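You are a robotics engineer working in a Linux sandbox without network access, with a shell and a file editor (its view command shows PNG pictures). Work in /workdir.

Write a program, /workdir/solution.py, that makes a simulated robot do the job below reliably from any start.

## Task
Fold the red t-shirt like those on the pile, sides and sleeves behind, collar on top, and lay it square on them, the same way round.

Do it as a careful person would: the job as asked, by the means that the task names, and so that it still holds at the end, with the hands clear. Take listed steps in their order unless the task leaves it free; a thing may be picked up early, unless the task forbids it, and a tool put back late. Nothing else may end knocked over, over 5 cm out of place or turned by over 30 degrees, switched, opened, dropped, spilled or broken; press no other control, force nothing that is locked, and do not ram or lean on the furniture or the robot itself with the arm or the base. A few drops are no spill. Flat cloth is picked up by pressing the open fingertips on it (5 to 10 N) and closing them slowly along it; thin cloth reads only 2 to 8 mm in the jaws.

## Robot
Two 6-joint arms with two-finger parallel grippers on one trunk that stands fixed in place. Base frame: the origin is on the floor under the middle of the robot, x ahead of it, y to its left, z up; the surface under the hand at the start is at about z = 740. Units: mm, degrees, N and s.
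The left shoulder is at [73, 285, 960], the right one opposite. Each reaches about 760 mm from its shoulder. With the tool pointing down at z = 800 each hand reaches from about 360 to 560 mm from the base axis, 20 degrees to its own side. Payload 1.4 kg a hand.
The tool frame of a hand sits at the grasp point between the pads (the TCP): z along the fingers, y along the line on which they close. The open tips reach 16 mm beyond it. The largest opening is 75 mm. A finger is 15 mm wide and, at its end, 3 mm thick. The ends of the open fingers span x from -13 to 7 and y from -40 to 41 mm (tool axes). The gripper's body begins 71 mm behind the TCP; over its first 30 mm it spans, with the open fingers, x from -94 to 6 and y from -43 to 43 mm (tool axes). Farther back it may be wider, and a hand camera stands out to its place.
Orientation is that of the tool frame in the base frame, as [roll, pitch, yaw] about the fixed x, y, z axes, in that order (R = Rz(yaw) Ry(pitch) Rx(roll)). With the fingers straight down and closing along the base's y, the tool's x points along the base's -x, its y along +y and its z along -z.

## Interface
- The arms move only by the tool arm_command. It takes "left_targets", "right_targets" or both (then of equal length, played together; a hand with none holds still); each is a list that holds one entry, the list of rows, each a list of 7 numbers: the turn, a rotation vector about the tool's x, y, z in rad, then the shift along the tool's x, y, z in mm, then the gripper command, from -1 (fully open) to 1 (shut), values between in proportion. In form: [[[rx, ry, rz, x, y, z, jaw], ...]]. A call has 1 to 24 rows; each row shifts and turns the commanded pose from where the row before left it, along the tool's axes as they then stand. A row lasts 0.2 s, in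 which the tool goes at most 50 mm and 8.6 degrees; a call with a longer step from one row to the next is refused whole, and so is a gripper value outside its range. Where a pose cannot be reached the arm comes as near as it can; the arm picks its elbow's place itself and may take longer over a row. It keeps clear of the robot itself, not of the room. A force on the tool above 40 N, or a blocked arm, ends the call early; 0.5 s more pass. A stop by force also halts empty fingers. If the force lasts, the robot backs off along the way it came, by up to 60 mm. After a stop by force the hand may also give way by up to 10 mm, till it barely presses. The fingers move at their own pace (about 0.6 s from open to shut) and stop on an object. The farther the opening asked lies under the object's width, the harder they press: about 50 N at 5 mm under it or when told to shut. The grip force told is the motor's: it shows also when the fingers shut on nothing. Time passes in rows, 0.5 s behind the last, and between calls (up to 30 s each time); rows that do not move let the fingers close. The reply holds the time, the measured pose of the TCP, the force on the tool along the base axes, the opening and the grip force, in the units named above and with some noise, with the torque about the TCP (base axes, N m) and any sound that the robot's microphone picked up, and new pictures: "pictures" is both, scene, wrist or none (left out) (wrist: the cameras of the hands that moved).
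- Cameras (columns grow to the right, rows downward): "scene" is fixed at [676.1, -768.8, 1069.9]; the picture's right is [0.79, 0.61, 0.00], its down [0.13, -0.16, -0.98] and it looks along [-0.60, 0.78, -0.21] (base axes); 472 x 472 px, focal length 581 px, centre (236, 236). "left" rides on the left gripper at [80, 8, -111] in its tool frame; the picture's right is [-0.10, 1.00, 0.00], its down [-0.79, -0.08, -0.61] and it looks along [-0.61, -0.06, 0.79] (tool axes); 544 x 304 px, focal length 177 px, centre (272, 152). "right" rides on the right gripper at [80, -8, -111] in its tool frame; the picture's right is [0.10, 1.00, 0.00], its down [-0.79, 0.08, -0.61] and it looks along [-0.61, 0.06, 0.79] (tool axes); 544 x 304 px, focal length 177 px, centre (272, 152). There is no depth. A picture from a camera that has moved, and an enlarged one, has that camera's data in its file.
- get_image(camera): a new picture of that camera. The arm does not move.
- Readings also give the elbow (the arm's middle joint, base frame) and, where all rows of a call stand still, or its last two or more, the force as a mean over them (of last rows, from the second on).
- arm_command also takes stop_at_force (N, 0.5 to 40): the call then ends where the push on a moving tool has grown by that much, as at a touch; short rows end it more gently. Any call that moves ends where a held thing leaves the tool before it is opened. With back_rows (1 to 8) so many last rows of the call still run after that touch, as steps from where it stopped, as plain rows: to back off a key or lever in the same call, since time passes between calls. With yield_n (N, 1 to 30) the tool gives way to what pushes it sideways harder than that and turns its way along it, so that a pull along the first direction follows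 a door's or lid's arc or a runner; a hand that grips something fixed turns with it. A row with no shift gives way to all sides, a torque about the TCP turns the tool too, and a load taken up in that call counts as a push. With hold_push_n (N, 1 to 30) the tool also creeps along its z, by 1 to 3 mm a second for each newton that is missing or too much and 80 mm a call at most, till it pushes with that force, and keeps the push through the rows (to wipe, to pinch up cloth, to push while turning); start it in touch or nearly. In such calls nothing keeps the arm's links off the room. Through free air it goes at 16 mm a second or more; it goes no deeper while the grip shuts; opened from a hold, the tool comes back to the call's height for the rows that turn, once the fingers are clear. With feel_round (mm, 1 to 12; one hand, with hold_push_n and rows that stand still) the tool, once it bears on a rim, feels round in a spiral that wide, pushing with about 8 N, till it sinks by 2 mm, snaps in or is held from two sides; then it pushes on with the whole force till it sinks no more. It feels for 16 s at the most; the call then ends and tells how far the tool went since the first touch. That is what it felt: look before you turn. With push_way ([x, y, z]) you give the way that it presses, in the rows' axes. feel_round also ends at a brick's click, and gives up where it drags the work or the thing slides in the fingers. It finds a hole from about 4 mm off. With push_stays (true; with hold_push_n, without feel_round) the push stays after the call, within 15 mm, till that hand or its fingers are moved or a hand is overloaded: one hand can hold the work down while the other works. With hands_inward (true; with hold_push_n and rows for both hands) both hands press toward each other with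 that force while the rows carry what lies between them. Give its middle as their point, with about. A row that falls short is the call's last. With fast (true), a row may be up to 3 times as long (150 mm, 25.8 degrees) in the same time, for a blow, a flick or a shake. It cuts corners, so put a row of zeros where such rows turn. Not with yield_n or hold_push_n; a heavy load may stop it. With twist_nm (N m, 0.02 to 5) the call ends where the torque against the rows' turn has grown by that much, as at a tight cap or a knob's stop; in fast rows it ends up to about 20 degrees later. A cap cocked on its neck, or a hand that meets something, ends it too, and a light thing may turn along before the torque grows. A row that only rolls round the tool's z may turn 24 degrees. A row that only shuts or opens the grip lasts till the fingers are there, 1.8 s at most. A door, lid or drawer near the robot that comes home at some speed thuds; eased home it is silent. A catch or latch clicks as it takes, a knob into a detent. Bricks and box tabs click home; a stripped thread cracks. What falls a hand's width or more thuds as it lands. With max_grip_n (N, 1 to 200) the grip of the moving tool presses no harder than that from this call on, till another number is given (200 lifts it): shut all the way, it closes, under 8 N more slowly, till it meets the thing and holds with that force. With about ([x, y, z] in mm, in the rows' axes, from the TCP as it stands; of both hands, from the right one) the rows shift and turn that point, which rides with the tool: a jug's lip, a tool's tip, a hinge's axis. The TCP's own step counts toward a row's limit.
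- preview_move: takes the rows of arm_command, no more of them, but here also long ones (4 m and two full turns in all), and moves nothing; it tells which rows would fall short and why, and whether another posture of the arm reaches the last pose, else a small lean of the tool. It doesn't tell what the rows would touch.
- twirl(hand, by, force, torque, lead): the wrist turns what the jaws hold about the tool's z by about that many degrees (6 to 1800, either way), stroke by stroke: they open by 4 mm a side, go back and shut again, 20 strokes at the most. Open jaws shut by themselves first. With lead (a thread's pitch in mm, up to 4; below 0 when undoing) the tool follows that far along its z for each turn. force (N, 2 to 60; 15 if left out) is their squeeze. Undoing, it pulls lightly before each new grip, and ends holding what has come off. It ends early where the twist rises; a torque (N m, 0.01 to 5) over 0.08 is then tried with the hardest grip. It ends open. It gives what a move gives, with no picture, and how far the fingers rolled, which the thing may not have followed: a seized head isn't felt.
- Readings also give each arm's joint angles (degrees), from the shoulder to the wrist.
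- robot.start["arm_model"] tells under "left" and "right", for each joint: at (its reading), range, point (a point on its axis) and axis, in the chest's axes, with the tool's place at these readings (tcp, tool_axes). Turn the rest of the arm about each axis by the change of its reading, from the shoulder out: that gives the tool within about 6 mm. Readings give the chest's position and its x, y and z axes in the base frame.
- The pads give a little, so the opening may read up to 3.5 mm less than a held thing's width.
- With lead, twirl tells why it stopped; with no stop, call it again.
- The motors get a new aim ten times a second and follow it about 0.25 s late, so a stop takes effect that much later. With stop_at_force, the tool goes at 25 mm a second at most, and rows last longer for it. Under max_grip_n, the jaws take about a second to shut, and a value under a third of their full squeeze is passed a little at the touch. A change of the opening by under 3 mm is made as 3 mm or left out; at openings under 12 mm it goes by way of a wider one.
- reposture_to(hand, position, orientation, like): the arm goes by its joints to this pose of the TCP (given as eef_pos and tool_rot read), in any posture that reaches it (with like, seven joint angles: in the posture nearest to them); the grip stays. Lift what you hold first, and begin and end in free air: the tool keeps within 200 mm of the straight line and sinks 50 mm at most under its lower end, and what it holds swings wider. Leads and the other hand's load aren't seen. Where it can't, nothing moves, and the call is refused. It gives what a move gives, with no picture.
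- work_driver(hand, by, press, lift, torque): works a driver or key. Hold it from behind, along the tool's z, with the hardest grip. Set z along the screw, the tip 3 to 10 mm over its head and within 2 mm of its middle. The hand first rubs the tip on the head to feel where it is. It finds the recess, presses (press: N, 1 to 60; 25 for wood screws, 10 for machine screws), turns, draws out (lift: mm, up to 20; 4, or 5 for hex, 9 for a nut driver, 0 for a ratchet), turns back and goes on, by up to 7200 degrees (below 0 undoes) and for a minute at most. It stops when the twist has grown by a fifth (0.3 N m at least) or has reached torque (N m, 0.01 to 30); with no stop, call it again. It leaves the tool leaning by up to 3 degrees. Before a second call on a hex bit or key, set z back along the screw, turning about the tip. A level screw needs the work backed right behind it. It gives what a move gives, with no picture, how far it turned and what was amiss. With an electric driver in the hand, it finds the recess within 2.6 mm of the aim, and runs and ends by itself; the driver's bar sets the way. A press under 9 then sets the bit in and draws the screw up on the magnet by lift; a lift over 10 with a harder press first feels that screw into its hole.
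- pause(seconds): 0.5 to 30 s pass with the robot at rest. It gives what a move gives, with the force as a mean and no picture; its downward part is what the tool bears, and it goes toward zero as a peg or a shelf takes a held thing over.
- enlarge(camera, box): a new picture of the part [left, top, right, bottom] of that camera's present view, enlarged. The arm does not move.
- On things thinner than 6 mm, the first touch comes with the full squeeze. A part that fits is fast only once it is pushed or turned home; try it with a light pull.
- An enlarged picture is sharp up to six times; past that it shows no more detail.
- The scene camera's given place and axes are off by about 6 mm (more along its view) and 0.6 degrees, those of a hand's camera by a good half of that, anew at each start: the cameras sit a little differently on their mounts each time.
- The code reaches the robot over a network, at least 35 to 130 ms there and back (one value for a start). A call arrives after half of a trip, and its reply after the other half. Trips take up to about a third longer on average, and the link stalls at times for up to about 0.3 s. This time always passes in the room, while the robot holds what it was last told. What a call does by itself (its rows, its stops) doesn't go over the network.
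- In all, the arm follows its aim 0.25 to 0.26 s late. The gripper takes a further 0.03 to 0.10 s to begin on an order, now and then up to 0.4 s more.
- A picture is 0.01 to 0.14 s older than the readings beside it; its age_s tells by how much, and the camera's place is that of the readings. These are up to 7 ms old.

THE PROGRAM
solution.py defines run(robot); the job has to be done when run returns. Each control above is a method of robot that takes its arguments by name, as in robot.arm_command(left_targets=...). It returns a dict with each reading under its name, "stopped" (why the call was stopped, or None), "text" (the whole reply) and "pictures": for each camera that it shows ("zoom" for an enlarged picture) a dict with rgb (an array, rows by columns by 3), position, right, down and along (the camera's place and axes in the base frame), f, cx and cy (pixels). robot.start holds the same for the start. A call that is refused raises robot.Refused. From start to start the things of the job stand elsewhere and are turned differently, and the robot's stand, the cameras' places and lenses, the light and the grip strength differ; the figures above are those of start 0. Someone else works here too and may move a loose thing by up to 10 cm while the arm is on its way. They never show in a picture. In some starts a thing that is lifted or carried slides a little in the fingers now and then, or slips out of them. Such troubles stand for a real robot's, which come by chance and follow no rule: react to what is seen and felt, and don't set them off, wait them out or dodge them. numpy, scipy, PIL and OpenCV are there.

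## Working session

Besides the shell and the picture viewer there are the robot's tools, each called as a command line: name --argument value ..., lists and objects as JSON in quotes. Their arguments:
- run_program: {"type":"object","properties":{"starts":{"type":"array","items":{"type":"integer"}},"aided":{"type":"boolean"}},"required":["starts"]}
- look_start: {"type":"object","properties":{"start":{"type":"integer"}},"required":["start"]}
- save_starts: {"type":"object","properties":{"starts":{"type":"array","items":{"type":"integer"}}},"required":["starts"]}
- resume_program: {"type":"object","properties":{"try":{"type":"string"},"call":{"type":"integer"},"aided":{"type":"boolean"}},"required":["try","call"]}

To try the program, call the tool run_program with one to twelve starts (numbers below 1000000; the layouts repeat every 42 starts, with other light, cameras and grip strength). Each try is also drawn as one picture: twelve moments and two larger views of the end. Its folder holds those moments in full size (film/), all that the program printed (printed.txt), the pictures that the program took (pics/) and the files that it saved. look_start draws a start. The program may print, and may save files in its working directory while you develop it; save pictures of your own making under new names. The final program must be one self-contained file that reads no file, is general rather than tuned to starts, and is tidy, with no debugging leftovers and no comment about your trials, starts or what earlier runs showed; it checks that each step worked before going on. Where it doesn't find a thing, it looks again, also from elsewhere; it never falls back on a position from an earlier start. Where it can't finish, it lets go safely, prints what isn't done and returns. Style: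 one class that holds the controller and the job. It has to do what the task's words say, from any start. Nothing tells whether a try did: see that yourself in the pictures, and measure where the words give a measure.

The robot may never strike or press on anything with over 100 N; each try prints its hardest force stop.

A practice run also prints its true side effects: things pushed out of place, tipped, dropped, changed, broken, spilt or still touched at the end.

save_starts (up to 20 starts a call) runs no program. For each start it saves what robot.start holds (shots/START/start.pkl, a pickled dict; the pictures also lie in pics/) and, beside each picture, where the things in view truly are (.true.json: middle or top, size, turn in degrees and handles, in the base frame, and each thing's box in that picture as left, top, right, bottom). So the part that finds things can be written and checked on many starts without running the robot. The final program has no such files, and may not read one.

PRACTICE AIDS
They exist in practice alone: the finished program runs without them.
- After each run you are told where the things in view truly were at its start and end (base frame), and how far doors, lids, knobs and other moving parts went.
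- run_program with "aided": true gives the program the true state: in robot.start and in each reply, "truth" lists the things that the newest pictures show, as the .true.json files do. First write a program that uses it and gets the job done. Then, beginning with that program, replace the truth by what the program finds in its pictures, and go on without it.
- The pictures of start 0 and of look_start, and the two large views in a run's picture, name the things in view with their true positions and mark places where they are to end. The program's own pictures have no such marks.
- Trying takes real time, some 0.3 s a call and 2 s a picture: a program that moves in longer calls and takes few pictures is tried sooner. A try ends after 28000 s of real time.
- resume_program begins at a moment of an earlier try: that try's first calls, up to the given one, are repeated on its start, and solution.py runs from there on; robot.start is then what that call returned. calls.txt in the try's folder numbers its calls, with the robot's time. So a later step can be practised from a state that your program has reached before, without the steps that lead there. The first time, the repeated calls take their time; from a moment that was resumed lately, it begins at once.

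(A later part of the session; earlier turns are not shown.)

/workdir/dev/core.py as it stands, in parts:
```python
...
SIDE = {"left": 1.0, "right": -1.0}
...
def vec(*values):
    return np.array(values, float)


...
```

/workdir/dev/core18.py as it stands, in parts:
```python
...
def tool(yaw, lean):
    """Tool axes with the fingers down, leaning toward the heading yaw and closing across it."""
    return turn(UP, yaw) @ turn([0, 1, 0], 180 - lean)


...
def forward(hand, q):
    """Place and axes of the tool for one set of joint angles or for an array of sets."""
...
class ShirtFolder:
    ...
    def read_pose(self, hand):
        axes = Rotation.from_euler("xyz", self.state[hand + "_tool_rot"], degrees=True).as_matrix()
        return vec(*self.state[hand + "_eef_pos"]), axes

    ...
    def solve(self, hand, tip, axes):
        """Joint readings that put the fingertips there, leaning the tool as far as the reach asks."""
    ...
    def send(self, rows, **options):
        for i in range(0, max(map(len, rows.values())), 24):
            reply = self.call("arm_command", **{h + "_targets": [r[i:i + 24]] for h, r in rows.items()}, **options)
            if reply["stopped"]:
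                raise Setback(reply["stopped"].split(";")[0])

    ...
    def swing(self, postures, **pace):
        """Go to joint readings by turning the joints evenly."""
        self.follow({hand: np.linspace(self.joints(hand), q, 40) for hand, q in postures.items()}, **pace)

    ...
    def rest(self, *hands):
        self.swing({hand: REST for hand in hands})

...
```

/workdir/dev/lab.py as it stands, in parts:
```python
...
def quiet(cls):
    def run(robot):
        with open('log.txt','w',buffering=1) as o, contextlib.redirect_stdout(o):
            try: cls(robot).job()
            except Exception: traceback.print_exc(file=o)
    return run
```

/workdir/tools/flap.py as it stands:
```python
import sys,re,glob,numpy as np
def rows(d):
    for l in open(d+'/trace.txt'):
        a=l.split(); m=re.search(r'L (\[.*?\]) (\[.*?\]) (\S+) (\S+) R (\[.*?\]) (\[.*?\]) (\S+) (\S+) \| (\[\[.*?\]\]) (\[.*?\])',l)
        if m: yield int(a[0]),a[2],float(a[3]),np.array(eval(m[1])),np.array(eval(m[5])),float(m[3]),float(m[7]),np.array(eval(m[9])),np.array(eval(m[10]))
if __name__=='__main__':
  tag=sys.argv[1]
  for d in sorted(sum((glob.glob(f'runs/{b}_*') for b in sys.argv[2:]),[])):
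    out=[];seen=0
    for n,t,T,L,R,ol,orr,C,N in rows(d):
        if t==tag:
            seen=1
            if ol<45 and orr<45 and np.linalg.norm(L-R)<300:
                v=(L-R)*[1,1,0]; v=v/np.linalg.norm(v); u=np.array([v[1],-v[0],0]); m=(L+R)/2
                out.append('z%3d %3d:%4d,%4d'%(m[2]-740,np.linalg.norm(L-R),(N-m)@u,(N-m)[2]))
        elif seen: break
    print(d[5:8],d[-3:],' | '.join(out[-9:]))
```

View /workdir/view/m.jpg

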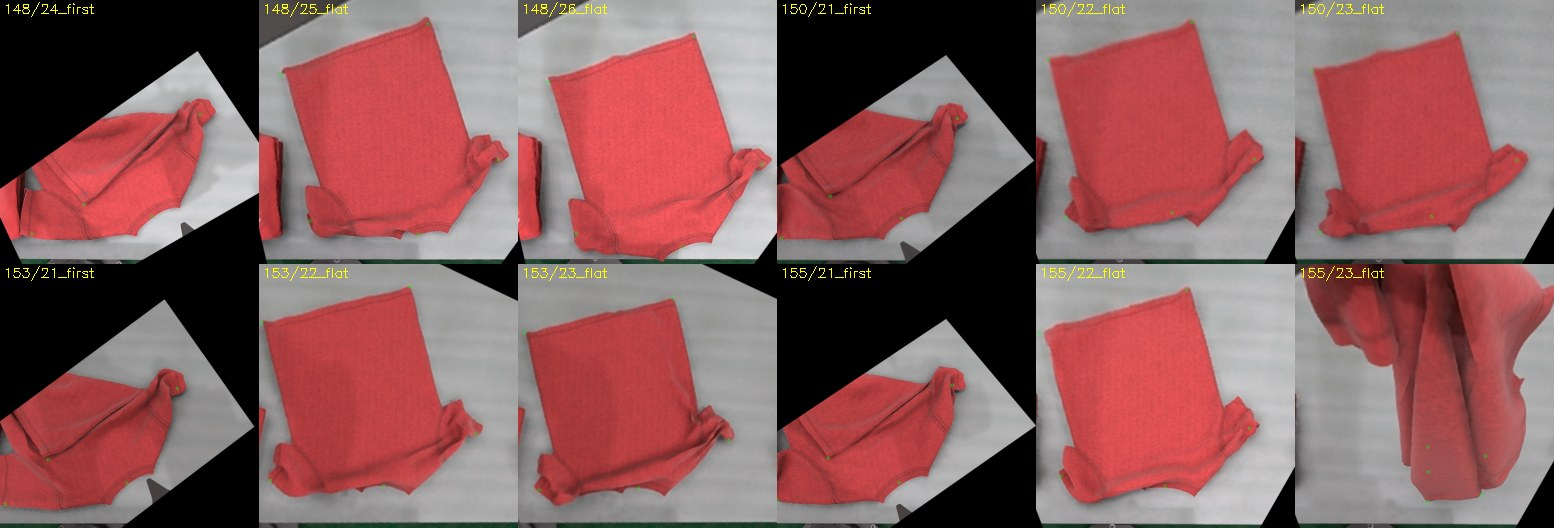

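```bash
cd /workdir; grep -E " shake | flat " runs/018_start155/trace.txt | tail -16 | cut -c1-260; echo; grep -E "shake pinch|sleeve pinch|hem pinch" runs/018_start1{45,46,49,52,56}/log.txt | cut -d/ -f2- | cut -c10-120
```

```text
106 arm shake 195.6 1816 L [281, -234, 817] [0.3, -0.2, 0.7] 46.4 0.1 R [363, -485, 805] [1.1, -0.5, -0.3] 45.6 0.0 | [[594.0, -112.0, 742.0], [684.0, -418.0, 750.0], [395.0, -549.0, 750.0], [295.0, -157.0, 741.0]] [274.0, -374.0, 742.0] 0.88 
107 arm shake 196.6 1822 L [285, -239, 766] [-0.2, -0.2, -0.1] 46.4 0.0 R [368, -488, 761] [-0.8, 0.6, 0.3] 45.6 0.0 | [[594.0, -112.0, 742.0], [684.0, -418.0, 750.0], [395.0, -549.0, 750.0], [295.0, -157.0, 741.0]] [274.0, -374.0, 742.0] 0.88 
108 arm shake 201.1 1885 L [282, -243, 755] [0.4, -0.3, 5.7] 2.3 41.6 R [368, -488, 761] [-0.8, 0.5, -0.5] 45.6 0.0 | [[579.0, -101.0, 742.0], [679.0, -407.0, 750.0], [395.0, -549.0, 750.0], [289.0, -158.0, 743.0]] [269.0, -373.0, 742.0] 0.86 
109 arm shake 209.3 2052 L [282, -243, 755] [0.8, 0.2, 4.9] 2.3 41.7 R [370, -490, 745] [0.9, 0.2, 7.2] 4.2 55.1 | [[575.0, -112.0, 742.0], [670.0, -420.0, 751.0], [395.0, -546.0, 750.0], [289.0, -158.0, 742.0]] [270.0, -374.0, 742.0] 0.82 
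110 arm shake 210.1 2066 L [282, -240, 769] [0.6, 0.0, -0.6] 2.3 41.8 R [366, -486, 755] [1.3, -0.5, -0.9] 4.2 55.0 | [[575.0, -112.0, 742.0], [668.0, -422.0, 751.0], [393.0, -545.0, 751.0], [289.0, -158.0, 741.0]] [267.0, -373.0, 742.0] 0.82 
111 arm shake 213.1 2115 L [397, -193, 1126] [1.6, -2.5, 0.5] 2.3 41.6 R [483, -440, 1139] [-0.1, 0.3, -0.8] 4.2 55.7 | [[436.0, -223.0, 786.0], [542.0, -507.0, 861.0], [476.0, -495.0, 1164.0], [381.0, -178.0, 1029.0]] [430.0, -314.0, 1054.0] 0.16 
112 arm shake 215.6 2159 L [602, -112, 1117] [-1.5, 1.1, -1.9] 2.3 41.8 R [699, -363, 1117] [-1.3, 0.3, -1.5] 4.2 54.8 | [[669.0, -130.0, 783.0], [744.0, -417.0, 837.0], [683.0, -417.0, 1129.0], [596.0, -94.0, 1017.0]] [645.0, -227.0, 1042.0] 0.17 
113 arm shake 219.6 2232 L [277, -239, 814] [1.4, -3.1, -0.6] 2.3 41.5 R [372, -488, 807] [0.9, -0.6, 0.0] 4.2 55.3 | [[566.0, -119.0, 742.0], [655.0, -426.0, 748.0], [404.0, -547.0, 788.0], [304.0, -175.0, 746.0]] [301.0, -366.0, 744.0] 0.74 
114 arm shake 221.4 2266 L [258, -241, 760] [-0.3, 1.3, 0.4] 2.3 41.3 R [349, -493, 756] [1.5, -1.1, -0.1] 4.2 55.1 | [[564.0, -120.0, 742.0], [650.0, -428.0, 749.0], [399.0, -550.0, 745.0], [299.0, -171.0, 745.0]] [264.0, -370.0, 742.0] 0.8 
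115 arm shake 227.0 2378 L [258, -240, 758] [-0.9, 0.1, 0.5] 36.5 0.1 R [348, -495, 756] [-0.2, 0.0, 0.1] 36.1 0.2 | [[563.0, -120.0, 742.0], [650.0, -428.0, 748.0], [399.0, -550.0, 742.0], [298.0, -170.0, 745.0]] [258.0, -371.0, 742.0] 0.82 
116 arm shake 227.8 2393 L [249, -240, 758] [0.0, -0.2, -0.4] 36.5 0.1 R [331, -502, 765] [2.1, -0.6, 0.3] 36.1 0.0 | [[563.0, -120.0, 742.0], [650.0, -428.0, 749.0], [391.0, -554.0, 741.0], [297.0, -169.0, 744.0]] [253.0, -371.0, 742.0] 0.83 
117 arm flat 230.3 2427 L [382, 70, 1001] [1.7, -0.7, 0.9] 0.0 38.6 R [331, -502, 765] [0.3, 0.1, -0.1] 36.1 0.0 | [[564.0, -120.0, 742.0], [650.0, -428.0, 748.0], [390.0, -554.0, 741.0], [306.0, -166.0, 742.0]] [246.0, -371.0, 742.0] 0.83 
118 arm flat 234.0 2477 L [382, 71, 1001] [-0.4, 1.2, 0.5] 0.0 38.7 R [295, -440, 1209] [0.4, -0.1, 0.1] 1.9 55.3 | [[225.0, -366.0, 777.0], [313.0, -329.0, 907.0], [301.0, -381.0, 1150.0], [231.0, -483.0, 832.0]] [330.0, -502.0, 1059.0] 0.15 
119 pau flat 235.5 2492 L [382, 71, 1001] [0.8, -1.2, 0.5] 0.0 38.6 R [295, -440, 1209] [-0.4, 0.4, -0.8] 1.9 54.6 | [[241.0, -375.0, 772.0], [355.0, -375.0, 901.0], [304.0, -383.0, 1149.0], [251.0, -490.0, 830.0]] [336.0, -501.0, 1061.0] 0.13 
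120 get flat 235.5 2493 L [382, 71, 1001] [0.8, -1.2, 0.5] 0.0 38.6 R [295, -440, 1209] [-0.4, 0.4, -0.8] 1.9 54.6 | [[242.0, -378.0, 772.0], [355.0, -377.0, 901.0], [304.0, -383.0, 1149.0], [253.0, -492.0, 829.0]] [337.0, -501.0, 1062.0] 0.13 
121 enl flat 235.5 2495 L [382, 71, 1001] [0.8, -1.2, 0.5] 0.0 38.6 R [295, -440, 1209] [-0.4, 0.4, -0.8] 1.9 54.6 | [[242.0, -381.0, 771.0], [356.0, -381.0, 901.0], [304.0, -383.0, 1149.0], [256.0, -493.0, 829.0]] [338.0, -501.0, 1062.0] 0.13 

145/log.txt:172 shake pinch l [59, 133, 22] slide [ 7. -0. -8.] r 558 t 4.3 3.1 56.3
145/log.txt:176 shake pinch r [58, -131, 18] slide [  5.   2. -12.] r 373 t 3.6 3.5 56.4
145/log.txt:208 hem pinch r [344, -122, 17] slide [  1.  -1. -10.] r 562 t 5.0 3.1 41.7
145/log.txt:220 sleeve pinch r [112, -194, 19] slide [ -0.  -0. -15.] r 411 t 3.2 3.1 55.8
145/log.txt:234 hem pinch r [346, 124, 18] slide [ -2.  -1. -12.] r 518 t 4.3 2.8 55.8
145/log.txt:246 sleeve pinch r [115, 194, 20] slide [ -2.  -2. -15.] r 300 t 4.7 2.8 43.1
146/log.txt:161 shake pinch l [59, 130, 26] slide [ -1.   0. -12.] r 553 t 4.2 3.2 52.0
146/log.txt:165 shake pinch r [59, -132, 22] slide [  3.   2. -16.] r 370 t 4.0 3.6 52.0
146/log.txt:200 hem pinch r [344, -123, 18] slide [ -0.  -1. -13.] r 554 t 8.4 4.0 5.7
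146/log.txt:212 sleeve pinch r [113, -200, 18] slide [  5.  -2. -14.] r 409 t 4.1 2.5 50.3
146/log.txt:226 hem pinch r [344, 124, 20] slide [ -1.  -2. -16.] r 508 t 4.4 3.2 51.7
146/log.txt:239 sleeve pinch r [115, 194, 17] slide [  2.   2. -13.] r 294 t 4.1 2.2 51.5
149/log.txt:162 shake pinch l [59, 132, 23] slide [  1.   2. -10.] r 548 t 4.4 3.1 35.5
149/log.txt:166 shake pinch r [59, -131, 17] slide [  2.   2. -12.] r 367 t 4.1 3.6 52.1
149/log.txt:198 hem pinch r [346, -125, 20] slide [ -4.  -1. -16.] r 560 t 4.5 2.9 52.3
149/log.txt:210 sleeve pinch r [108, -193, 17] slide [  0.  -0. -13.] r 412 t 4.1 3.1 44.7
149/log.txt:225 hem pinch r [347, 123, 22] slide [ -4.  -0. -18.] r 503 t 3.8 3.1 44.1
149/log.txt:241 sleeve pinch r [107, 181, 21] slide [ -3.  -3. -16.] r 270 t 8.8 6.7 8.9
152/log.txt:162 shake pinch l [60, 131, 24] slide [  0.  -2. -11.] r 553 t 4.0 2.9 36.8
152/log.txt:167 shake pinch r [60, -133, 22] slide [  3.   1. -17.] r 373 t 4.4 3.8 38.3
152/log.txt:198 hem pinch r [346, -125, 20] slide [ -4.   1. -16.] r 563 t 4.1 3.2 38.2
152/log.txt:215 sleeve pinch r [111, -194, 18] slide [ -2.   0. -14.] r 421 t 8.6 3.5 38.0
152/log.txt:228 hem pinch r [345, 124, 18] slide [ -3.  -3. -15.] r 500 t 4.1 3.2 40.5
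152/log.txt:240 sleeve pinch r [114, 193, 19] slide [ -2.  -2. -16.] r 275 t 4.1 3.2 40.5
156/log.txt:158 shake pinch l [58, 131, 25] slide [  2.   3. -11.] r 593 t 8.7 3.4 43.8
156/log.txt:163 shake pinch r [61, -133, 21] slide [  2.   1. -16.] r 399 t 4.2 3.4 53.6
156/log.txt:198 hem pinch r [344, -124, 20] slide [ -1.  -3. -16.] r 574 t 4.3 3.4 52.7
156/log.txt:210 sleeve pinch r [124, -181, 17] slide [  1.  -1. -14.] r 441 t 4.3 3.6 53.0
156/log.txt:225 hem pinch r [347, 123, 23] slide [ -3.  -1. -20.] r 504 t 4.3 3.1 52.6
156/log.txt:241 sleeve pinch r [118, 177, 20] slide [ -2.  -3. -17.] r 274 t 8.1 3.6 52.2
```

```bash
cd /workdir; sed -n 110,121p runs/018_start155/calls.txt; cat runs/018_start155/printed.txt | head; tail -12 runs/018_start155/log.txt; sed -n 85,100p runs/018_start155/trace.txt | cut -c1-150; grep -c . runs/018_start155/trace.txt; for s in 138 142; do grep -B4 -m3 -E " flat .* R \[[^]]*\] \[[^]]*\] [1-9]\.[0-9] " runs/017_start$s/trace.txt | cut -c1-150; done
```

```text
110 210.1 s arm_command
111 213.1 s arm_command
112 215.6 s arm_command
113 219.6 s arm_command
114 221.4 s arm_command
115 227.0 s arm_command
116 227.8 s arm_command
117 230.3 s arm_command
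118 234.0 s arm_command
119 235.5 s pause
120 235.6 s get_image
121 235.7 s enlarge
  File "solution.py", line 26, in job
    s.fold_hem(neck,side,s.HH)
    ~~~~~~~~~~^^^^^^^^^^^^^^^^
  File "/workdir/dev/lab.py", line 22, in g
    s.tag=t; r=f(*a,**k)
               ~^^^^^^^^
  File "/workdir/dev/core.py", line 899, in fold_hem
    self.pinch_firmly({"right": self.squarely("right", spot(neck, 345, side * 124, TABLE + 6), neck.angle)}, inward)
    ~~~~~~~~~~~~~~~~~^^^^^^^^^^^^^^^^^^^^^^^^^^^^^^^^^^^^^^^^^^^^^^^^^^^^^^^^^^^^^^^^^^^^^^^^^^^^^^^^^^^^^^^^^^^^^^^
  File "/workdir/dev/core.py", line 690, in pinch_firmly
    raise Setback("the fingers catch no cloth")
core.Setback: the fingers catch no cloth
85 arm first 148.5 1181 L [379, 72, 1000] [0.7, -0.5, -0.3] 0.0 42.5 R [500, -482, 840] [0.4, 0.2, 0.6] 44.1 0.0 | [[571.0, -32.0, 743.0], [333.0, -21
86 arm first 154.0 1188 L [378, 72, 999] [0.2, -0.4, 0.1] 0.0 42.5 R [239, -363, 990] [-0.1, -0.9, 1.4] 0.0 39.2 | [[571.0, -32.0, 743.0], [333.0, -21
87 pau first 155.6 1191 L [378, 72, 999] [0.5, -0.1, 1.4] 0.0 42.0 R [239, -363, 991] [-0.3, -0.1, 1.1] 0.0 39.0 | [[571.0, -32.0, 743.0], [333.0, -21
88 get first 155.6 1193 L [378, 72, 999] [0.5, -0.1, 1.4] 0.0 42.0 R [239, -363, 991] [-0.3, -0.1, 1.1] 0.0 39.0 | [[571.0, -32.0, 743.0], [333.0, -21
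89 enl first 155.6 1194 L [378, 72, 999] [0.5, -0.1, 1.4] 0.0 42.0 R [239, -363, 991] [-0.3, -0.1, 1.1] 0.0 39.0 | [[571.0, -32.0, 743.0], [333.0, -21
90 arm shake 159.4 1200 L [268, -216, 816] [0.4, 0.5, -0.9] 46.4 0.1 R [402, -440, 807] [1.9, -0.6, -0.3] 46.4 0.1 | [[571.0, -32.0, 743.0], [333.0, -
91 arm shake 160.5 1207 L [266, -218, 764] [-0.3, -0.3, 0.9] 46.4 0.0 R [404, -443, 760] [-0.8, 0.1, 1.3] 46.4 0.1 | [[571.0, -32.0, 743.0], [333.0, -
92 arm shake 164.8 1329 L [266, -220, 753] [0.5, -0.8, 5.1] 3.4 48.9 R [404, -443, 760] [0.3, -0.1, -0.2] 46.4 0.1 | [[553.0, -25.0, 742.0], [328.0, -
93 arm shake 168.8 1426 L [266, -220, 753] [0.2, 0.8, 4.9] 3.4 48.6 R [406, -442, 746] [-0.5, 0.0, 5.4] 3.4 47.8 | [[551.0, -25.0, 742.0], [328.0, -21
94 arm shake 169.6 1443 L [264, -218, 769] [-0.6, 0.4, -0.3] 3.4 48.5 R [401, -438, 759] [1.6, -1.4, -0.5] 3.4 48.5 | [[551.0, -25.0, 742.0], [328.0, 
95 arm shake 172.6 1541 L [397, -191, 1128] [2.3, -3.1, 0.9] 3.4 49.2 R [487, -439, 1139] [-1.4, 0.3, -2.0] 3.4 48.1 | [[427.0, -236.0, 761.0], [524.0
96 arm shake 175.4 1624 L [604, -112, 1118] [-0.5, -1.2, 0.2] 3.4 47.7 R [698, -363, 1118] [1.7, 0.1, 0.8] 3.4 47.7 | [[643.0, -148.0, 754.0], [718.0,
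97 arm shake 179.4 1724 L [276, -234, 806] [-0.4, 0.0, -0.3] 3.0 46.7 R [364, -487, 807] [1.1, -1.2, -0.8] 3.4 48.3 | [[601.0, -118.0, 742.0], [686.0,
98 arm shake 181.4 1768 L [259, -239, 762] [-1.2, -0.6, 0.4] 3.0 47.3 R [351, -494, 756] [1.6, -1.4, -1.1] 3.4 47.9 | [[594.0, -112.0, 742.0], [684.0,
99 arm shake 182.4 1779 L [259, -239, 762] [0.0, -0.3, -0.1] 36.1 0.1 R [350, -495, 756] [0.0, -0.8, 0.0] 36.5 0.1 | [[594.0, -112.0, 742.0], [684.0, 
100 arm shake 183.8 1795 L [234, -244, 823] [0.5, 0.4, -0.3] 36.1 0.0 R [326, -503, 825] [1.9, -1.1, 0.3] 36.5 0.0 | [[594.0, -112.0, 742.0], [684.0, 
144
```

```bash
cd /workdir; cat > /tmp/an.py <<'E'
import sys,glob; sys.path.insert(0,'tools')
from flap import *
for d in sorted(glob.glob('runs/01[5678]_*')):
    R=list(rows(d))
    for a,b,c in zip(R,R[1:],R[2:]):
        op=[b[5]-a[5]>15 and a[5]>0.8 and a[5]<12,b[6]-a[6]>15 and 0.8<a[6]<12]
        if any(op):
            rise=[c[3][2]-b[3][2],c[4][2]-b[4][2]]
            low=any(o and r<35 for o,r in zip(op,rise))
            if b[2]-a[2]>2.5 or low: print(d[5:],b[0],b[1],'open took %.1f'%(b[2]-a[2]),'next %.1f'%(c[2]-b[2]),rise,op)
E
python3 /tmp/an.py | sed 's/np.int64//g'
```

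```text
015_start108 90 sleeve3 open took 5.6 next 1.4 [(0), (66)] [False, True]
015_start108 126 low open took 5.7 next 1.4 [(71), (63)] [True, True]
015_start109 95 sleeve3 open took 5.6 next 1.4 [(0), (67)] [False, True]
015_start109 133 low open took 5.7 next 1.5 [(62), (61)] [True, True]
015_start115 132 lift open took 5.5 next 1.4 [(70), (71)] [False, True]
015_start117 102 hem0 open took 5.6 next 1.4 [(0), (67)] [False, True]
015_start117 154 low open took 5.7 next 1.4 [(64), (65)] [True, True]
015_start118 102 hem0 open took 5.5 next 1.6 [(0), (62)] [False, True]
015_start118 118 sleeve3 open took 5.5 next 1.3 [(0), (65)] [False, True]
016_start124 114 sleeve open took 5.7 next 1.3 [(0), (67)] [False, True]
017_start133 194 shake open took 5.6 next 1.4 [(63), (71)] [True, True]
017_start133 255 lift open took 5.8 next 1.7 [(60), (69)] [True, True]
017_start135 205 lift open took 5.7 next 2.0 [(62), (68)] [True, True]
017_start137 160 lift open took 5.7 next 1.8 [(60), (69)] [True, True]
017_start138 117 shake open took 5.6 next 0.8 [(-1), (6)] [True, True]
017_start138 158 down open took 1.0 next 0.8 [(5), (0)] [True, False]
017_start138 189 down open took 2.0 next 0.9 [(26), (-1)] [True, False]
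017_start142 116 shake open took 1.0 next 0.9 [(-1), (4)] [True, True]
017_start142 125 down open took 1.0 next 0.8 [(-10), (-10)] [True, False]
017_start142 292 shake open took 1.0 next 0.9 [(0), (4)] [True, True]
017_start142 301 down open took 1.6 next 0.8 [(-12), (-10)] [True, False]
017_start143 89 lay open took 5.6 next 1.9 [(127), (80)] [True, True]
017_start143 351 shake open took 1.0 next 1.2 [(11), (46)] [True, True]
017_start144 131 shake open took 5.6 next 1.3 [(59), (70)] [True, True]
018_start145 187 lift open took 5.7 next 1.4 [(68), (65)] [True, True]
018_start147 172 halve open took 5.7 next 1.8 [(63), (65)] [True, True]
018_start148 163 sleeve open took 5.6 next 1.4 [(0), (66)] [False, True]
018_start148 175 drag open took 1.0 next 0.8 [(0), (0)] [False, True]
018_start149 178 halve open took 5.7 next 1.8 [(63), (65)] [True, True]
018_start149 198 lift open took 5.7 next 1.2 [(67), (66)] [True, True]
018_start150 138 sleeve open took 5.6 next 1.5 [(0), (67)] [False, True]
018_start150 187 halve open took 5.9 next 1.9 [(62), (66)] [True, True]
018_start150 209 lift open took 5.9 next 2.2 [(62), (63)] [True, True]
018_start151 172 halve open took 5.7 next 1.8 [(59), (65)] [True, True]
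018_start154 170 lift open took 5.8 next 1.8 [(64), (70)] [True, True]
018_start155 115 shake open took 5.6 next 0.8 [(0), (9)] [True, True]
018_start155 122 hem open took 3.7 next 1.0 [(0), (-44)] [False, True]
018_start156 100 shake open took 5.6 next 1.3 [(61), (67)] [True, True]
```

```bash
cd /workdir; p(){ sed -n "$2p" runs/$1/trace.txt | sed 's/|.*\] [01]\.[0-9]*//' | cut -c1-190; echo; }; p 017_start138 115,119; p 017_start138 156,160; p 017_start142 114,118; p 017_start142 124,127; p 017_start142 291,294;  p 017_start143 350,353; p 018_start148 173,178; p 018_start155 122,126
```

```text
115 arm shake 212.2 3053 L [605, -70, 1119] [1.6, -0.2, 1.6] 3.1 54.3 R [700, -326, 1118] [-0.6, 0.0, -0.4] 2.9 53.9  
116 arm shake 216.1 3161 L [275, -201, 760] [0.3, 1.4, 0.0] 3.1 53.9 R [371, -450, 754] [1.5, 0.0, 1.0] 2.6 54.2  
117 arm shake 221.7 3294 L [275, -200, 760] [-0.3, 0.0, 0.3] 36.2 0.1 R [370, -450, 754] [0.4, -1.0, -0.4] 35.8 0.1  
118 arm shake 222.5 3312 L [261, -203, 759] [0.4, 1.8, 0.1] 36.2 0.1 R [351, -459, 760] [2.2, -1.3, -1.1] 35.8 0.3  
119 arm flat 224.9 3387 L [380, 69, 998] [0.6, -0.6, 0.4] 2.9 54.3 R [350, -458, 759] [0.9, -0.4, -0.1] 35.8 0.0  

156 arm hang 284.2 4235 L [408, -178, 1018] [-0.3, -0.5, 0.8] 2.9 8.2 R [463, -199, 1380] [-0.2, 0.0, -0.8] 3.4 54.0  
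157 arm lay 286.6 4277 L [422, -101, 1195] [-0.6, 0.0, -0.6] 2.9 8.3 R [426, -478, 1197] [0.7, 0.3, 2.1] 3.1 54.0  
158 arm down 287.6 4295 L [421, -100, 1199] [0.3, 0.3, 0.0] 43.7 0.0 R [426, -478, 1197] [-0.1, -0.5, -0.8] 3.1 53.5  
159 arm down 288.4 4311 L [396, -71, 1204] [1.5, -0.7, 1.5] 43.7 0.1 R [426, -478, 1197] [0.2, 0.1, -0.2] 3.1 53.5  
160 arm down 292.6 4355 L [301, 376, 963] [1.3, 0.7, -0.8] 43.7 0.0 R [426, -478, 1197] [0.5, 0.4, -0.9] 3.1 54.3  

114 arm shake 220.8 3104 L [607, -148, 1120] [-2.8, 1.1, -0.9] 3.0 60.0 R [701, -402, 1116] [-3.6, 2.3, -1.1] 2.6 47.1  
115 arm shake 224.9 3221 L [278, -278, 761] [0.3, -1.3, -0.4] 3.0 59.6 R [365, -528, 759] [2.9, -2.2, 0.5] 2.6 46.6  
116 arm shake 225.9 3252 L [278, -278, 760] [-0.6, -0.6, 0.3] 36.3 0.0 R [364, -528, 758] [0.4, 0.1, 0.2] 35.5 0.0  
117 arm shake 226.8 3272 L [278, -278, 759] [0.4, -0.5, -0.8] 36.3 0.1 R [343, -538, 762] [2.0, -2.2, -1.1] 35.5 0.2  
118 arm flat 229.7 3338 L [379, 72, 997] [1.2, 0.2, -0.2] 1.9 60.4 R [343, -538, 762] [1.3, -0.2, -0.3] 35.5 0.0  

124 arm down 241.6 3610 L [385, -245, 1195] [0.9, 4.9, 2.0] 1.9 60.7 R [311, -193, 1203] [0.3, -7.3, -0.6] 0.0 46.1  
125 arm down 242.6 3651 L [385, -248, 1196] [-0.4, 7.1, 1.7] 44.4 0.1 R [311, -195, 1203] [0.7, -6.9, -0.9] 0.0 45.9  
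126 arm down 243.4 3670 L [378, -222, 1186] [4.5, -1.1, 2.0] 44.4 0.4 R [306, -177, 1193] [-3.2, -0.9, -0.1] 0.0 45.8  
127 arm down 247.5 3687 L [311, 362, 963] [1.1, -0.4, 1.0] 44.4 0.1 R [313, -164, 1199] [-0.3, 0.1, 0.7] 0.0 45.8  

291 arm shake 493.9 6826 L [278, -277, 766] [-0.6, 0.4, 1.7] 2.6 60.1 R [369, -528, 755] [1.3, -1.5, -1.2] 4.1 59.6  
292 arm shake 494.9 6853 L [277, -277, 765] [-0.1, -0.4, -0.2] 35.5 0.1 R [369, -528, 755] [0.1, 0.5, -0.8] 36.3 0.1  
293 arm shake 495.8 6871 L [260, -281, 765] [1.1, -1.0, -0.2] 35.5 0.0 R [348, -538, 759] [2.0, -1.2, -1.1] 36.3 0.1  
294 arm flat 498.6 6942 L [378, 68, 996] [1.5, -1.8, 0.2] 1.9 59.9 R [348, -538, 759] [0.8, -0.9, -0.4] 36.3 0.0  

350 arm shake 578.2 7428 L [278, -238, 765] [-0.6, 1.5, -0.2] 4.4 58.0 R [369, -496, 756] [1.5, -1.2, -0.6] 2.5 57.8  
351 arm shake 579.2 7438 L [278, -238, 765] [-0.2, 0.6, -1.1] 36.5 0.0 R [369, -497, 756] [0.2, 0.1, -0.1] 35.5 0.0  
352 arm shake 580.4 7447 L [248, -247, 776] [0.4, 0.3, 0.2] 36.5 0.0 R [337, -509, 802] [0.0, -1.4, -0.6] 35.5 0.1  
353 arm flat 583.0 7452 L [378, 73, 1005] [-1.7, 0.6, -0.9] 0.0 39.0 R [337, -508, 802] [-0.4, -0.4, -0.2] 35.5 0.1  

173 arm drag 316.1 3144 L [380, 70, 1001] [0.0, 0.1, -0.6] 0.0 42.5 R [261, -385, 774] [-0.3, 0.4, -2.5] 4.0 43.0  
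174 arm drag 317.9 3171 L [380, 70, 1001] [-0.1, -0.1, -0.1] 0.0 42.5 R [230, -278, 754] [0.7, -1.6, -0.1] 4.0 42.6  
175 arm drag 318.9 3190 L [380, 70, 1001] [0.8, 0.3, -0.3] 0.0 42.5 R [230, -278, 754] [-0.5, -0.2, -0.5] 40.0 0.0  
176 arm drag 319.7 3203 L [380, 70, 1001] [-0.2, 0.0, -0.1] 0.0 42.0 R [226, -278, 754] [0.0, -0.1, 0.3] 40.0 0.1  
177 arm strip 320.5 3215 L [380, 70, 1001] [-0.9, 0.2, 0.0] 0.0 41.8 R [226, -278, 755] [-0.2, -0.2, 0.0] 40.0 0.1  
178 arm strip 322.9 3244 L [380, 70, 1000] [-0.6, -0.3, -0.9] 0.0 42.1 R [304, -486, 999] [-0.2, 0.8, -0.4] 0.0 42.6  

122 arm hem 239.2 2540 L [382, 71, 1001] [0.4, 0.2, 0.2] 0.0 38.3 R [606, -530, 808] [-3.2, 1.5, 0.5] 45.6 0.0  
123 arm hem 240.2 2541 L [382, 71, 1001] [1.0, 0.2, -0.5] 0.0 38.5 R [605, -529, 764] [-1.0, 0.8, 0.4] 45.6 0.2  
124 arm hem 241.0 2542 L [382, 71, 1001] [0.4, 0.6, 0.2] 0.0 38.5 R [609, -529, 759] [-3.0, 0.7, 1.0] 45.6 0.0  
125 arm hem 241.8 2543 L [382, 71, 1001] [0.2, 0.2, 1.1] 0.0 38.5 R [598, -524, 748] [3.2, -1.8, -0.5] 45.6 0.1  
126 arm hem 244.8 2548 L [382, 71, 1001] [-0.4, 0.2, 0.6] 0.0 38.3 R [598, -528, 746] [1.0, 0.4, 4.4] 0.0 42.6  
```

```bash
cd /workdir; cat > solution.py <<'E'
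import sys; sys.path.insert(0,'/workdir/dev')
from lab import *
class Exp(Lab):
    def rowsfor(s,h,way):
        out=[];p,a=s.read_pose(h)
        for tip,ax in way:
            q=s.solve(h,tip,ax); p1,a1=forward(h,q); out.append([*Rotation.from_matrix(a.T@a1).as_rotvec(),*(a.T@(p1-p)),0.]); p,a=p1,a1
        return [[[float(x) for x in r] for r in out]]
    def job(s):
        s.rest(*SIDE); s.swing({'left':s.solve('left',vec(380,-150,950),tool(-60,30))}); s.swing({'right':s.solve('right',vec(380,-520,950),tool(-45,0))})
        def pv(h,name,way):
            r=s.robot.preview_move(**{h+'_targets':s.rowsfor(h,way)}); print(h,name,r['text'][:330].replace('\n',' '))
        xs=np.arange(320,150,-10.)
        for y in(-240,-320):
            for yaw in(-60,-70,-80,-90):
                pv('left',f'y{y} yaw{yaw} z755',[(vec(x,y,755),tool(yaw,30)) for x in xs])
        for z in(800,850,900,950,1000):
            pv('left',f'y30 z{z} lean30',[(vec(x,30,z),tool(-70,30)) for x in xs])
            pv('right',f'y-100 z{z}',[(vec(x,-100,z),tool(-65,-14)) for x in xs])
            pv('right',f'y-346 z{z}',[(vec(x,-346,z),tool(-65,-14)) for x in xs])
        for y in(-280,-400,-480):
            for yaw,lean in((-45,-14),(-70,0),(0,0),(20,0)):
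                pv('right',f'y{y} yaw{yaw} z755',[(vec(x,y,755),tool(yaw,lean)) for x in xs])
run=quiet(Exp)
E
```

```text
(no output)
```

run_program --starts '[0]' --aided true

```text
start 0: the program ran to its end; ended at 10 s after 38 calls; force stops 0; side effects: none; picture: runs/021_start0/film.png
truly, at the start (base frame, mm): red t-shirt middle [430.0, -320.0, 776.0], its own corners (two of the hem, then the upper outer ends) [[459.0, -246.0, 745.0], [436.0, -315.0, 745.0], [319.0, -323.0, 745.0], [522.0, -302.0, 745.0]], the middle of its top edge [373.0, -387.0, 749.0], 21% lying open; folded red t-shirt middle [362.0, -9.0, 771.0], turned -94.0 degrees; folded red t-shirt middle [372.0, -10.0, 750.0], turned -97.0 degrees; shirt basket middle [422.0, -313.0, 780.0], turned 155.0 degrees
truly, at the end (base frame, mm): red t-shirt middle [430.0, -320.0, 776.0], its own corners (two of the hem, then the upper outer ends) [[459.0, -246.0, 745.0], [436.0, -315.0, 745.0], [319.0, -323.0, 745.0], [522.0, -302.0, 745.0]], the middle of its top edge [373.0, -387.0, 749.0], 21% lying open; folded red t-shirt middle [362.0, -9.0, 771.0], turned -94.0 degrees; folded red t-shirt middle [372.0, -10.0, 750.0], turned -97.0 degrees; shirt basket middle [422.0, -313.0, 780.0], turned 155.0 degrees
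```

```bash
cd /workdir; cat runs/021*/log.txt | cut -c1-300
```

```text
left y-240 yaw-60 z755 left hand would fall short: row 10, 11, 12, 13, 14, 15, 16, 17 (row 10: the arm would meet the robot's body; short by 12.0 mm and 0.0 degrees; no clear posture reaches the last pose from here)
left y-240 yaw-70 z755 left hand would fall short: row 10, 11, 12, 13, 14, 15, 16, 17 (row 10: the arm would meet the robot's body; short by 7.0 mm and 0.0 degrees; no clear posture reaches the last pose from here)
left y-240 yaw-80 z755 left hand would fall short: row 11, 12, 13, 14, 15, 16, 17 (row 11: the arm would meet the robot's body; short by 13.0 mm and 0.0 degrees; no clear posture reaches the last pose from here)
left y-240 yaw-90 z755 left hand would fall short: row 11, 12, 13, 14, 15, 16, 17 (row 11: the arm would meet the robot's body; short by 8.0 mm and 0.0 degrees; no clear posture reaches the last pose from here)
left y-320 yaw-60 z755 left hand would fall short: row 9, 10, 11, 12, 13, 14, 15, 16, 17 (row 9: the arm would meet the robot's body; short by 4.0 mm and 0.0 degrees; no clear posture reaches the last pose from here)
left y-320 yaw-70 z755 left hand would fall short: row 10, 11, 12, 13, 14, 15, 16, 17 (row 10: the arm would meet the robot's body; short by 10.0 mm and 0.0 degrees; no clear posture reaches the last pose from here)
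left y-320 yaw-80 z755 left hand would fall short: row 10, 11, 12, 13, 14, 15, 16, 17 (row 10: the arm would meet the robot's body; short by 5.0 mm and 0.0 degrees; no clear posture reaches the last pose from here)
left y-320 yaw-90 z755 left hand would fall short: row 11, 12, 13, 14, 15, 16, 17 (row 11: the arm would meet the robot's body; short by 11.0 mm and 0.0 degrees; no clear posture reaches the last pose from here)
left y30 z800 lean30 left hand would fall short: row 10, 11, 12, 13, 14, 15, 16, 17 (row 10: the arm would meet the robot's body; short by 6.0 mm and 0.0 degrees; no clear posture reaches the last pose from here)
right y-100 z800 right hand would fall short: row 1, 2, 3, 4, 5, 6, 7, 8, 9, 10, 11, 12, 13, 14, 15, 16, 17 (row 1: the arm would meet the other arm; short by 104.0 mm and 6.0 degrees; no clear posture reaches the last pose from here)
right y-346 z800 right hand would fall short: row 13, 14, 15, 16, 17 (row 13: the arm would meet the robot's body; short by 13.0 mm and 0.0 degrees; no clear posture reaches the last pose from here)
left y30 z850 lean30 left hand would fall short: row 13, 14, 15, 16, 17 (row 13: the arm would meet the robot's body; short by 8.0 mm and 0.0 degrees; no clear posture reaches the last pose from here; it does with the tool turned by [-9.0, 24.0, -15.0] degrees about the base axes)
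right y-100 z850 right hand would fall short: row 1, 2, 3, 4, 5, 6, 7, 8, 9, 10, 11, 12, 13, 14, 15, 16, 17 (row 1: the arm would meet the other arm; short by 88.0 mm and 5.0 degrees; no clear posture reaches the last pose from here)
right y-346 z850 right hand would fall short: row 13, 14, 15, 16, 17 (row 13: the arm would meet the robot's body; short by 4.0 mm and 0.0 degrees; no clear posture reaches the last pose from here; it does with the tool turned by [-12.0, 26.0, 7.0] degrees about the base axes)
left y30 z900 lean30 every row is in reach
right y-100 z900 right hand would fall short: row 1, 2, 3, 4, 5, 6, 7, 8, 9, 10, 11, 12, 13, 14, 15, 16, 17 (row 1: the arm would meet the other arm; short by 83.0 mm and 5.0 degrees; another posture of the arm reaches the last pose)
right y-346 z900 every row is in reach
left y30 z950 lean30 every row is in reach
right y-100 z950 right hand would fall short: row 1, 2, 3, 4, 5, 6, 7, 8, 9, 10, 11, 12, 13, 14, 15, 16, 17 (row 1: the arm would meet the other arm; short by 66.0 mm and 4.0 degrees; another posture of the arm reaches the last pose)
right y-346 z950 every row is in reach
left y30 z1000 lean30 every row is in reach
right y-100 z1000 right hand would fall short: row 1, 2, 3, 4, 5, 6, 7, 8, 9, 10, 11, 12, 13, 14, 15, 16, 17 (row 1: the arm would meet the other arm; short by 62.0 mm and 4.0 degrees; another posture of the arm reaches the last pose)
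right y-346 z1000 every row is in reach
right y-280 yaw-45 z755 right hand would fall short: row 14, 15, 16, 17 (row 14: the arm would meet the robot's body; short by 11.0 mm and 0.0 degrees; no clear posture reaches the last pose from here)
right y-280 yaw-70 z755 right hand would fall short: row 11, 12, 13, 14, 15, 16, 17 (row 11: the arm would meet the robot's body; short by 5.0 mm and 0.0 degrees; no clear posture reaches the last pose from here)
right y-280 yaw0 z755 right hand would fall short: row 14, 15, 16, 17 (row 14: the arm would meet the robot's body; short by 11.0 mm and 0.0 degrees; no clear posture reaches the last pose from here; it does with the tool turned by [0.0, 30.0, 0.0] degrees about the base axes)
right y-280 yaw20 z755 right hand would fall short: row 14, 15, 16, 17 (row 14: the arm would meet the robot's body; short by 7.0 mm and 0.0 degrees; no clear posture reaches the last pose from here)
right y-400 yaw-45 z755 right hand would fall short: row 14, 15, 16, 17 (row 14: the arm would meet the robot's body; short by 6.0 mm and 0.0 degrees; no clear posture reaches the last pose from here; it does with the tool turned by [21.0, 21.0, 0.0] degrees about the base axes)
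right y-400 yaw-70 z755 right hand would fall short: row 11, 12, 13, 14, 15, 16, 17 (row 11: the arm would meet the robot's body; short by 4.0 mm and 0.0 degrees; no clear posture reaches the last pose from here)
right y-400 yaw0 z755 right hand would fall short: row 17 (row 17: the arm would meet the robot's body; short by 10.0 mm and 0.0 degrees; no clear posture reaches the last pose from here; it does with the tool turned by [0.0, 30.0, 0.0] degrees about the base axes)
right y-400 yaw20 z755 right hand would fall short: row 15, 16, 17 (row 15: the arm would meet the robot's body; short by 11.0 mm and 0.0 degrees; no clear posture reaches the last pose from here)
right y-480 yaw-45 z755 every row is in reach
right y-480 yaw-70 z755 every row is in reach
right y-480 yaw0 z755 right hand would fall short: row 17 (row 17: the arm would meet the robot's body; short by 12.0 mm and 0.0 degrees; no clear posture reaches the last pose from here; it does with the tool turned by [-21.0, 21.0, 0.0] degrees about the base axes)
right y-480 yaw20 z755 right hand would fall short: row 15, 16, 17 (row 15: the arm would meet the robot's body; short by 11.0 mm and 0.0 degrees; no clear posture reaches the last pose from here; it does with the tool turned by [13.0, 27.0, 0.0] degrees about the base axes)
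```

```bash
cd /workdir
for s in 133 134 135 136 137 139 141 144; do echo "== $s $(head -1 runs/017_start$s/log.txt | cut -c1-80)"; grep -E "(strip|drag) (neck|edges)" runs/017_start$s/log.txt | tail -2 | cut -c1-170;  grep -E "lift (pinch|\[)" runs/017_start$s/log.txt | tail -5 | head -4 | cut -c1-170; done; for s in 145 149 152 154 156; do echo == $s; grep -E "flat neck|strip (neck|edges)|sleeve edge" runs/018_start$s/log.txt | cut -c1-170; done
```

```text
== 133 0 cal ((66.0, 8.0, 60.0), 88, -8, 55, 0)
434 strip neck [-15, -15] 13.2 misfit 0.14 [[422, 78, 5], [384, -138, 13], [125, 9, 13], [110, 1, 27], [3, 4, 2]]
434 strip edges [77 78 81 82 78 83  0  0] [99 99 94 93 94 91  0  0]
451 lift pinch l [33, 75, 24] slide [ 2.  4. -4.] r 603 t 4.7 3.5 59.2
456 lift pinch r [34, -56, 19] slide [ -0.   4. -11.] r 246 t 4.4 3.9 59.2
463 lift [[-26, 67, 406], [-30, -65, 402]] [[53, 37, 44], [13, -54, 35], [0, 18, 316], [10, 2, 349], [-61, 1, 389]] [3.5, 3.9]
465 lift [[-137, 66, 209], [-133, -60, 214]] [[45, 46, 7], [17, -53, 6], [-102, 24, 120], [-90, 3, 147], [-168, 2, 192]] [3.5, 3.7]
== 134 0 cal ((58.0, 14.0, 68.0), 88, -8, 55, 0)
327 strip neck [4, -12] -14.8 misfit 0.44 [[279, 248, 2], [390, -20, 4], [114, 9, 10], [103, -22, 40], [22, 3, 2]]
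327 strip edges [91 85 73 58 42 29  0  0] [ 84  98 116 135 151 197 224 141]
347 lift pinch l [41, 64, 26] slide [ 2. -2. -8.] r 624 t 6.0 3.1 60.1
351 lift pinch r [42, -53, 20] slide [  4.   4. -11.] r 230 t 3.9 6.5 40.0
359 lift [[-28, 55, 397], [-26, -61, 399]] [[14, 82, 95], [10, -21, 57], [1, -24, 340], [30, -11, 357], [-50, -8, 362]] [2.8, 6.2]
361 lift [[-137, 59, 204], [-138, -54, 202]] [[-24, 92, -10], [5, -26, 10], [-104, -17, 138], [-78, -4, 157], [-159, 0, 169]] [2.8, 5.9]
== 135 0 cal ((50.0, 22.0, 72.0), 88, -8, 55, 0)
308 strip neck [-19, -17] 7.9 misfit 0.16 [[377, 171, 2], [399, -80, 5], [127, 50, 16], [109, 8, 33], [-2, 4, 2]]
308 strip edges [74 76 75 74 71 68  0  0] [102 102 101 102 106 110   0   0]
325 lift pinch l [47, 63, 25] slide [ -1.   3. -11.] r 619 t 5.1 3.4 54.1
329 lift pinch r [47, -37, 21] slide [ -1.   3. -12.] r 228 t 4.2 4.6 45.9
336 lift [[-25, 50, 394], [-29, -50, 397]] [[56, 51, 42], [29, -43, 51], [-12, 12, 324], [20, 3, 355], [-69, 3, 372]] [3.4, 4.6]
339 lift [[-136, 51, 200], [-135, -44, 200]] [[54, 33, 4], [25, -37, 4], [-115, 13, 122], [-89, -1, 156], [-179, 7, 175]] [3.4, 4.2]
== 136 0 cal ((58.0, 14.0, 68.0), 88, -8, 14, 0)
257 strip neck [-6, -8] 11.9 misfit 0.13 [[366, 159, 2], [406, -62, 18], [104, 19, 13], [84, 26, 42], [1, 5, 2]]
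257 strip edges [79 81 79 77 70 83  0  0] [91 88 87 88 89 93  0  0]
274 lift pinch l [41, 59, 26] slide [ -2.   1. -11.] r 614 t 5.8 5.1 42.3
278 lift pinch r [42, -54, 20] slide [ -1.   2. -12.] r 247 t 4.5 4.3 43.4
286 lift [[-26, 59, 397], [-27, -59, 399]] [[27, 70, 56], [1, -13, 45], [3, 9, 352], [36, 1, 376], [-52, 4, 370]] [4.9, 4.2]
288 lift [[-133, 60, 203], [-136, -54, 204]] [[18, 75, 4], [4, -5, 4], [-103, 15, 150], [-79, -16, 167], [-161, 11, 173]] [4.9, 4.2]
== 137 0 cal ((66.0, 8.0, 60.0), 88, -20, 55, 0)
242 strip neck [-17, 1] -7.4 misfit 0.21 [[357, 179, 2], [381, -90, 12], [76, 18, 18], [79, 9, 39], [-2, 6, 2]]
242 strip edges [83 79 72 62 51 53 67 87] [ 84  91  98 105 112 124  40   0]
261 lift pinch l [33, 72, 23] slide [  4.  -1. -10.] r 595 t 5.1 4.6 54.8
264 lift pinch r [33, -59, 19] slide [ -1.   2. -10.] r 198 t 3.8 4.3 56.7
272 lift [[-28, 65, 406], [-33, -67, 406]] [[55, 78, 59], [29, 11, 53], [7, 27, 375], [41, 5, 361], [-53, 2, 385]] [4.3, 4.1]
274 lift [[-133, 66, 212], [-130, -64, 210]] [[49, 49, 13], [27, -11, 11], [-98, 33, 172], [-62, 8, 158], [-157, 4, 192]] [4.3, 4.1]
== 139 0 cal ((50.0, 22.0, 72.0), 88, -20, 55, 0)
550 strip neck [-15, -6] 14.1 misfit 0.11 [[381, 127, 3], [353, -138, 13], [108, 2, 20], [106, -27, 33], [7, 1, 2]]
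550 strip edges [92 84 89 88 87 85  0  0] [90 85 79 77 77 75  0  0]
567 lift pinch l [46, 48, 26] slide [-0.  1. -9.] r 623 t 5.6 4.0 55.8
576 lift pinch r [47, -52, 19] slide [ -1.   3. -11.] r 240 t 8.9 7.6 7.4
584 lift [[-26, 50, 394], [-25, -51, 391]] [[36, 52, 55], [32, -2, 62], [20, 10, 382], [-1, 78, 370], [-46, 5, 358]] [4.0, 5.2]
586 lift [[-134, 50, 198], [-135, -43, 199]] [[37, 59, 4], [28, -16, 11], [-89, 9, 177], [-101, 63, 163], [-161, 9, 166]] [4.0, 5.2]
== 141 0 cal ((66.0, 8.0, 60.0), 85, -8, 55, 1)
280 strip neck [-13, -6] 3.1 misfit 0.12 [[425, 56, 19], [415, 5, 17], [113, 48, 20], [100, -43, 21], [4, 6, 2]]
280 strip edges [76 77 78 77 76 70  0  0] [ 84  86  89  94 100 106   0   0]
295 lift pinch l [34, 68, 25] slide [ 5. -4. -7.] r 602 t 4.7 4.3 49.6
300 lift pinch r [34, -61, 20] slide [  2.   6. -10.] r 235 t 4.6 3.2 49.8
307 lift [[-26, 66, 405], [-26, -68, 405]] [[79, 33, 56], [12, -2, 42], [12, 39, 351], [19, -23, 358], [-53, 6, 388]] [4.3, 3.2]
309 lift [[-135, 66, 209], [-137, -63, 211]] [[55, 25, 9], [12, -6, 32], [-97, 41, 146], [-87, -19, 151], [-159, 10, 190]] [4.3, 3.2]
== 144 0 cal ((58.0, 14.0, 68.0), 92, -20, 70, 0)
445 strip neck [5, -15] 3.8 misfit 0.49 [[329, 195, 5], [383, -69, 19], [66, 16, 10], [79, -4, 25], [5, -15, 1]]
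445 strip edges [104  98  91  80  77  80  84   0] [ 87  91  97 106 116 126  31   0]
465 lift pinch l [40, 54, 24] slide [-2.  1. -7.] r 620 t 8.0 5.9 7.6
475 lift pinch r [40, -61, 19] slide [  3.   4. -12.] r 258 t 9.5 4.2 50.0
482 lift [[-26, 56, 398], [-26, -62, 402]] [[23, 40, 87], [-9, 1, 75], [-16, 0, 396], [14, 12, 393], [-55, -19, 358]] [4.2, 4.2]
484 lift [[-132, 58, 202], [-136, -51, 202]] [[17, 49, 11], [-2, 10, 9], [-122, 7, 187], [-91, 17, 189], [-169, -10, 163]] [4.2, 4.2]
== 145
198 flat neck [0, 7] 17.3 misfit 1.00 [[414, 149, 4], [406, -158, 11], [85, -218, 5], [104, 235, 12], [1, 6, 2]]
222 sleeve edge 109.0 [109, -38, 25]
249 sleeve edge 111.0 [111, 33, 30]
258 strip neck [1, 11] 12.9 misfit 0.12 [[398, 35, 24], [407, -63, 6], [89, 30, 10], [131, -30, 17], [0, 5, 2]]
258 strip edges [83 85 86 89 89 84 73 79] [ 86  89  90  94  97 105 104  98]
== 149
188 flat neck [-10, 1] 17.6 misfit 0.81 [[420, 157, 2], [414, -151, 10], [78, -225, 14], [82, 198, 1], [1, 2, 2]]
213 sleeve edge 108.0 [108, -36, 28]
244 sleeve edge 111.0 [103, 49, 29]
253 strip neck [3, 4] 14.6 misfit 0.13 [[403, 45, 15], [414, -19, 29], [116, 33, 15], [120, -29, 16], [2, 2, 2]]
253 strip edges [87 87 86 83 85 76 68 56] [ 85  87  89  92  97 106 111 105]
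277 strip neck [-13, 8] -1.0 misfit 0.45 [[391, 106, 13], [411, 44, 29], [107, 48, 14], [118, -15, 14], [2, 11, 2]]
277 strip edges [79 77 73 65 61 43 25  4] [ 90  93 105 115 128 144 155 160]
== 152
190 flat neck [-10, 1] 16.5 misfit 1.13 [[420, 152, 2], [393, -154, 2], [95, -210, 1], [87, 242, 5], [0, 3, 2]]
218 sleeve edge 106.0 [104, -38, 25]
243 sleeve edge 108.0 [109, 38, 29]
253 strip neck [6, 16] 11.3 misfit 0.14 [[414, 79, 18], [399, -59, 27], [115, 43, 12], [110, 17, 30], [1, 2, 2]]
253 strip edges [87 89 89 91 93 83 71 64] [ 89  92  94  96  99 104 106 109]
276 strip neck [-8, -1] 5.0 misfit 0.12 [[408, 56, 11], [402, -54, 27], [108, 46, 11], [98, 20, 30], [0, 4, 2]]
276 strip edges [88 91 92 91 91 81 70 62] [ 85  87  88  92  96  99 107 112]
== 154
185 flat neck [-3, 4] 16.9 misfit 0.69 [[420, 150, 4], [411, -158, 13], [92, -206, 9], [101, 196, 1], [0, -1, 2]]
210 sleeve edge 122.0 [112, -35, 26]
241 sleeve edge 141.0 [126, 37, 30]
250 strip neck [5, -4] 14.9 misfit 0.12 [[414, 50, 21], [410, -25, 21], [85, -7, 10], [121, -10, 23], [3, 2, 2]]
250 strip edges [77 78 80 83 84 78 61 54] [100 101 102 100 104 105  98  96]
273 strip neck [-9, -9] 4.6 misfit 0.12 [[405, 66, 10], [409, 8, 21], [80, -3, 10], [113, -2, 26], [1, 5, 2]]
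273 strip edges [75 74 73 72 68 58 38 22] [104 108 111 115 120 125 124 127]
== 156
189 flat neck [0, 1] 17.3 misfit 0.88 [[419, 166, 2], [409, -152, 5], [99, -191, 7], [93, 196, 1], [0, 4, 2]]
213 sleeve edge 112.0 [120, -55, 28]
243 sleeve edge 104.0 [110, 56, 29]
252 strip neck [4, 11] 13.0 misfit 0.13 [[412, 92, 20], [400, -3, 21], [115, 23, 15], [117, 43, 33], [0, 3, 2]]
252 strip edges [82 85 90 91 91 86 74 59] [ 83  85  88  88  92 101 106 112]
275 strip neck [-15, 0] 2.8 misfit 0.15 [[420, 43, 20], [404, -7, 21], [109, 25, 15], [100, 45, 28], [0, 4, 2]]
275 strip edges [77 83 87 89 90 86 77 65] [88 86 87 89 93 95 96 99]
```

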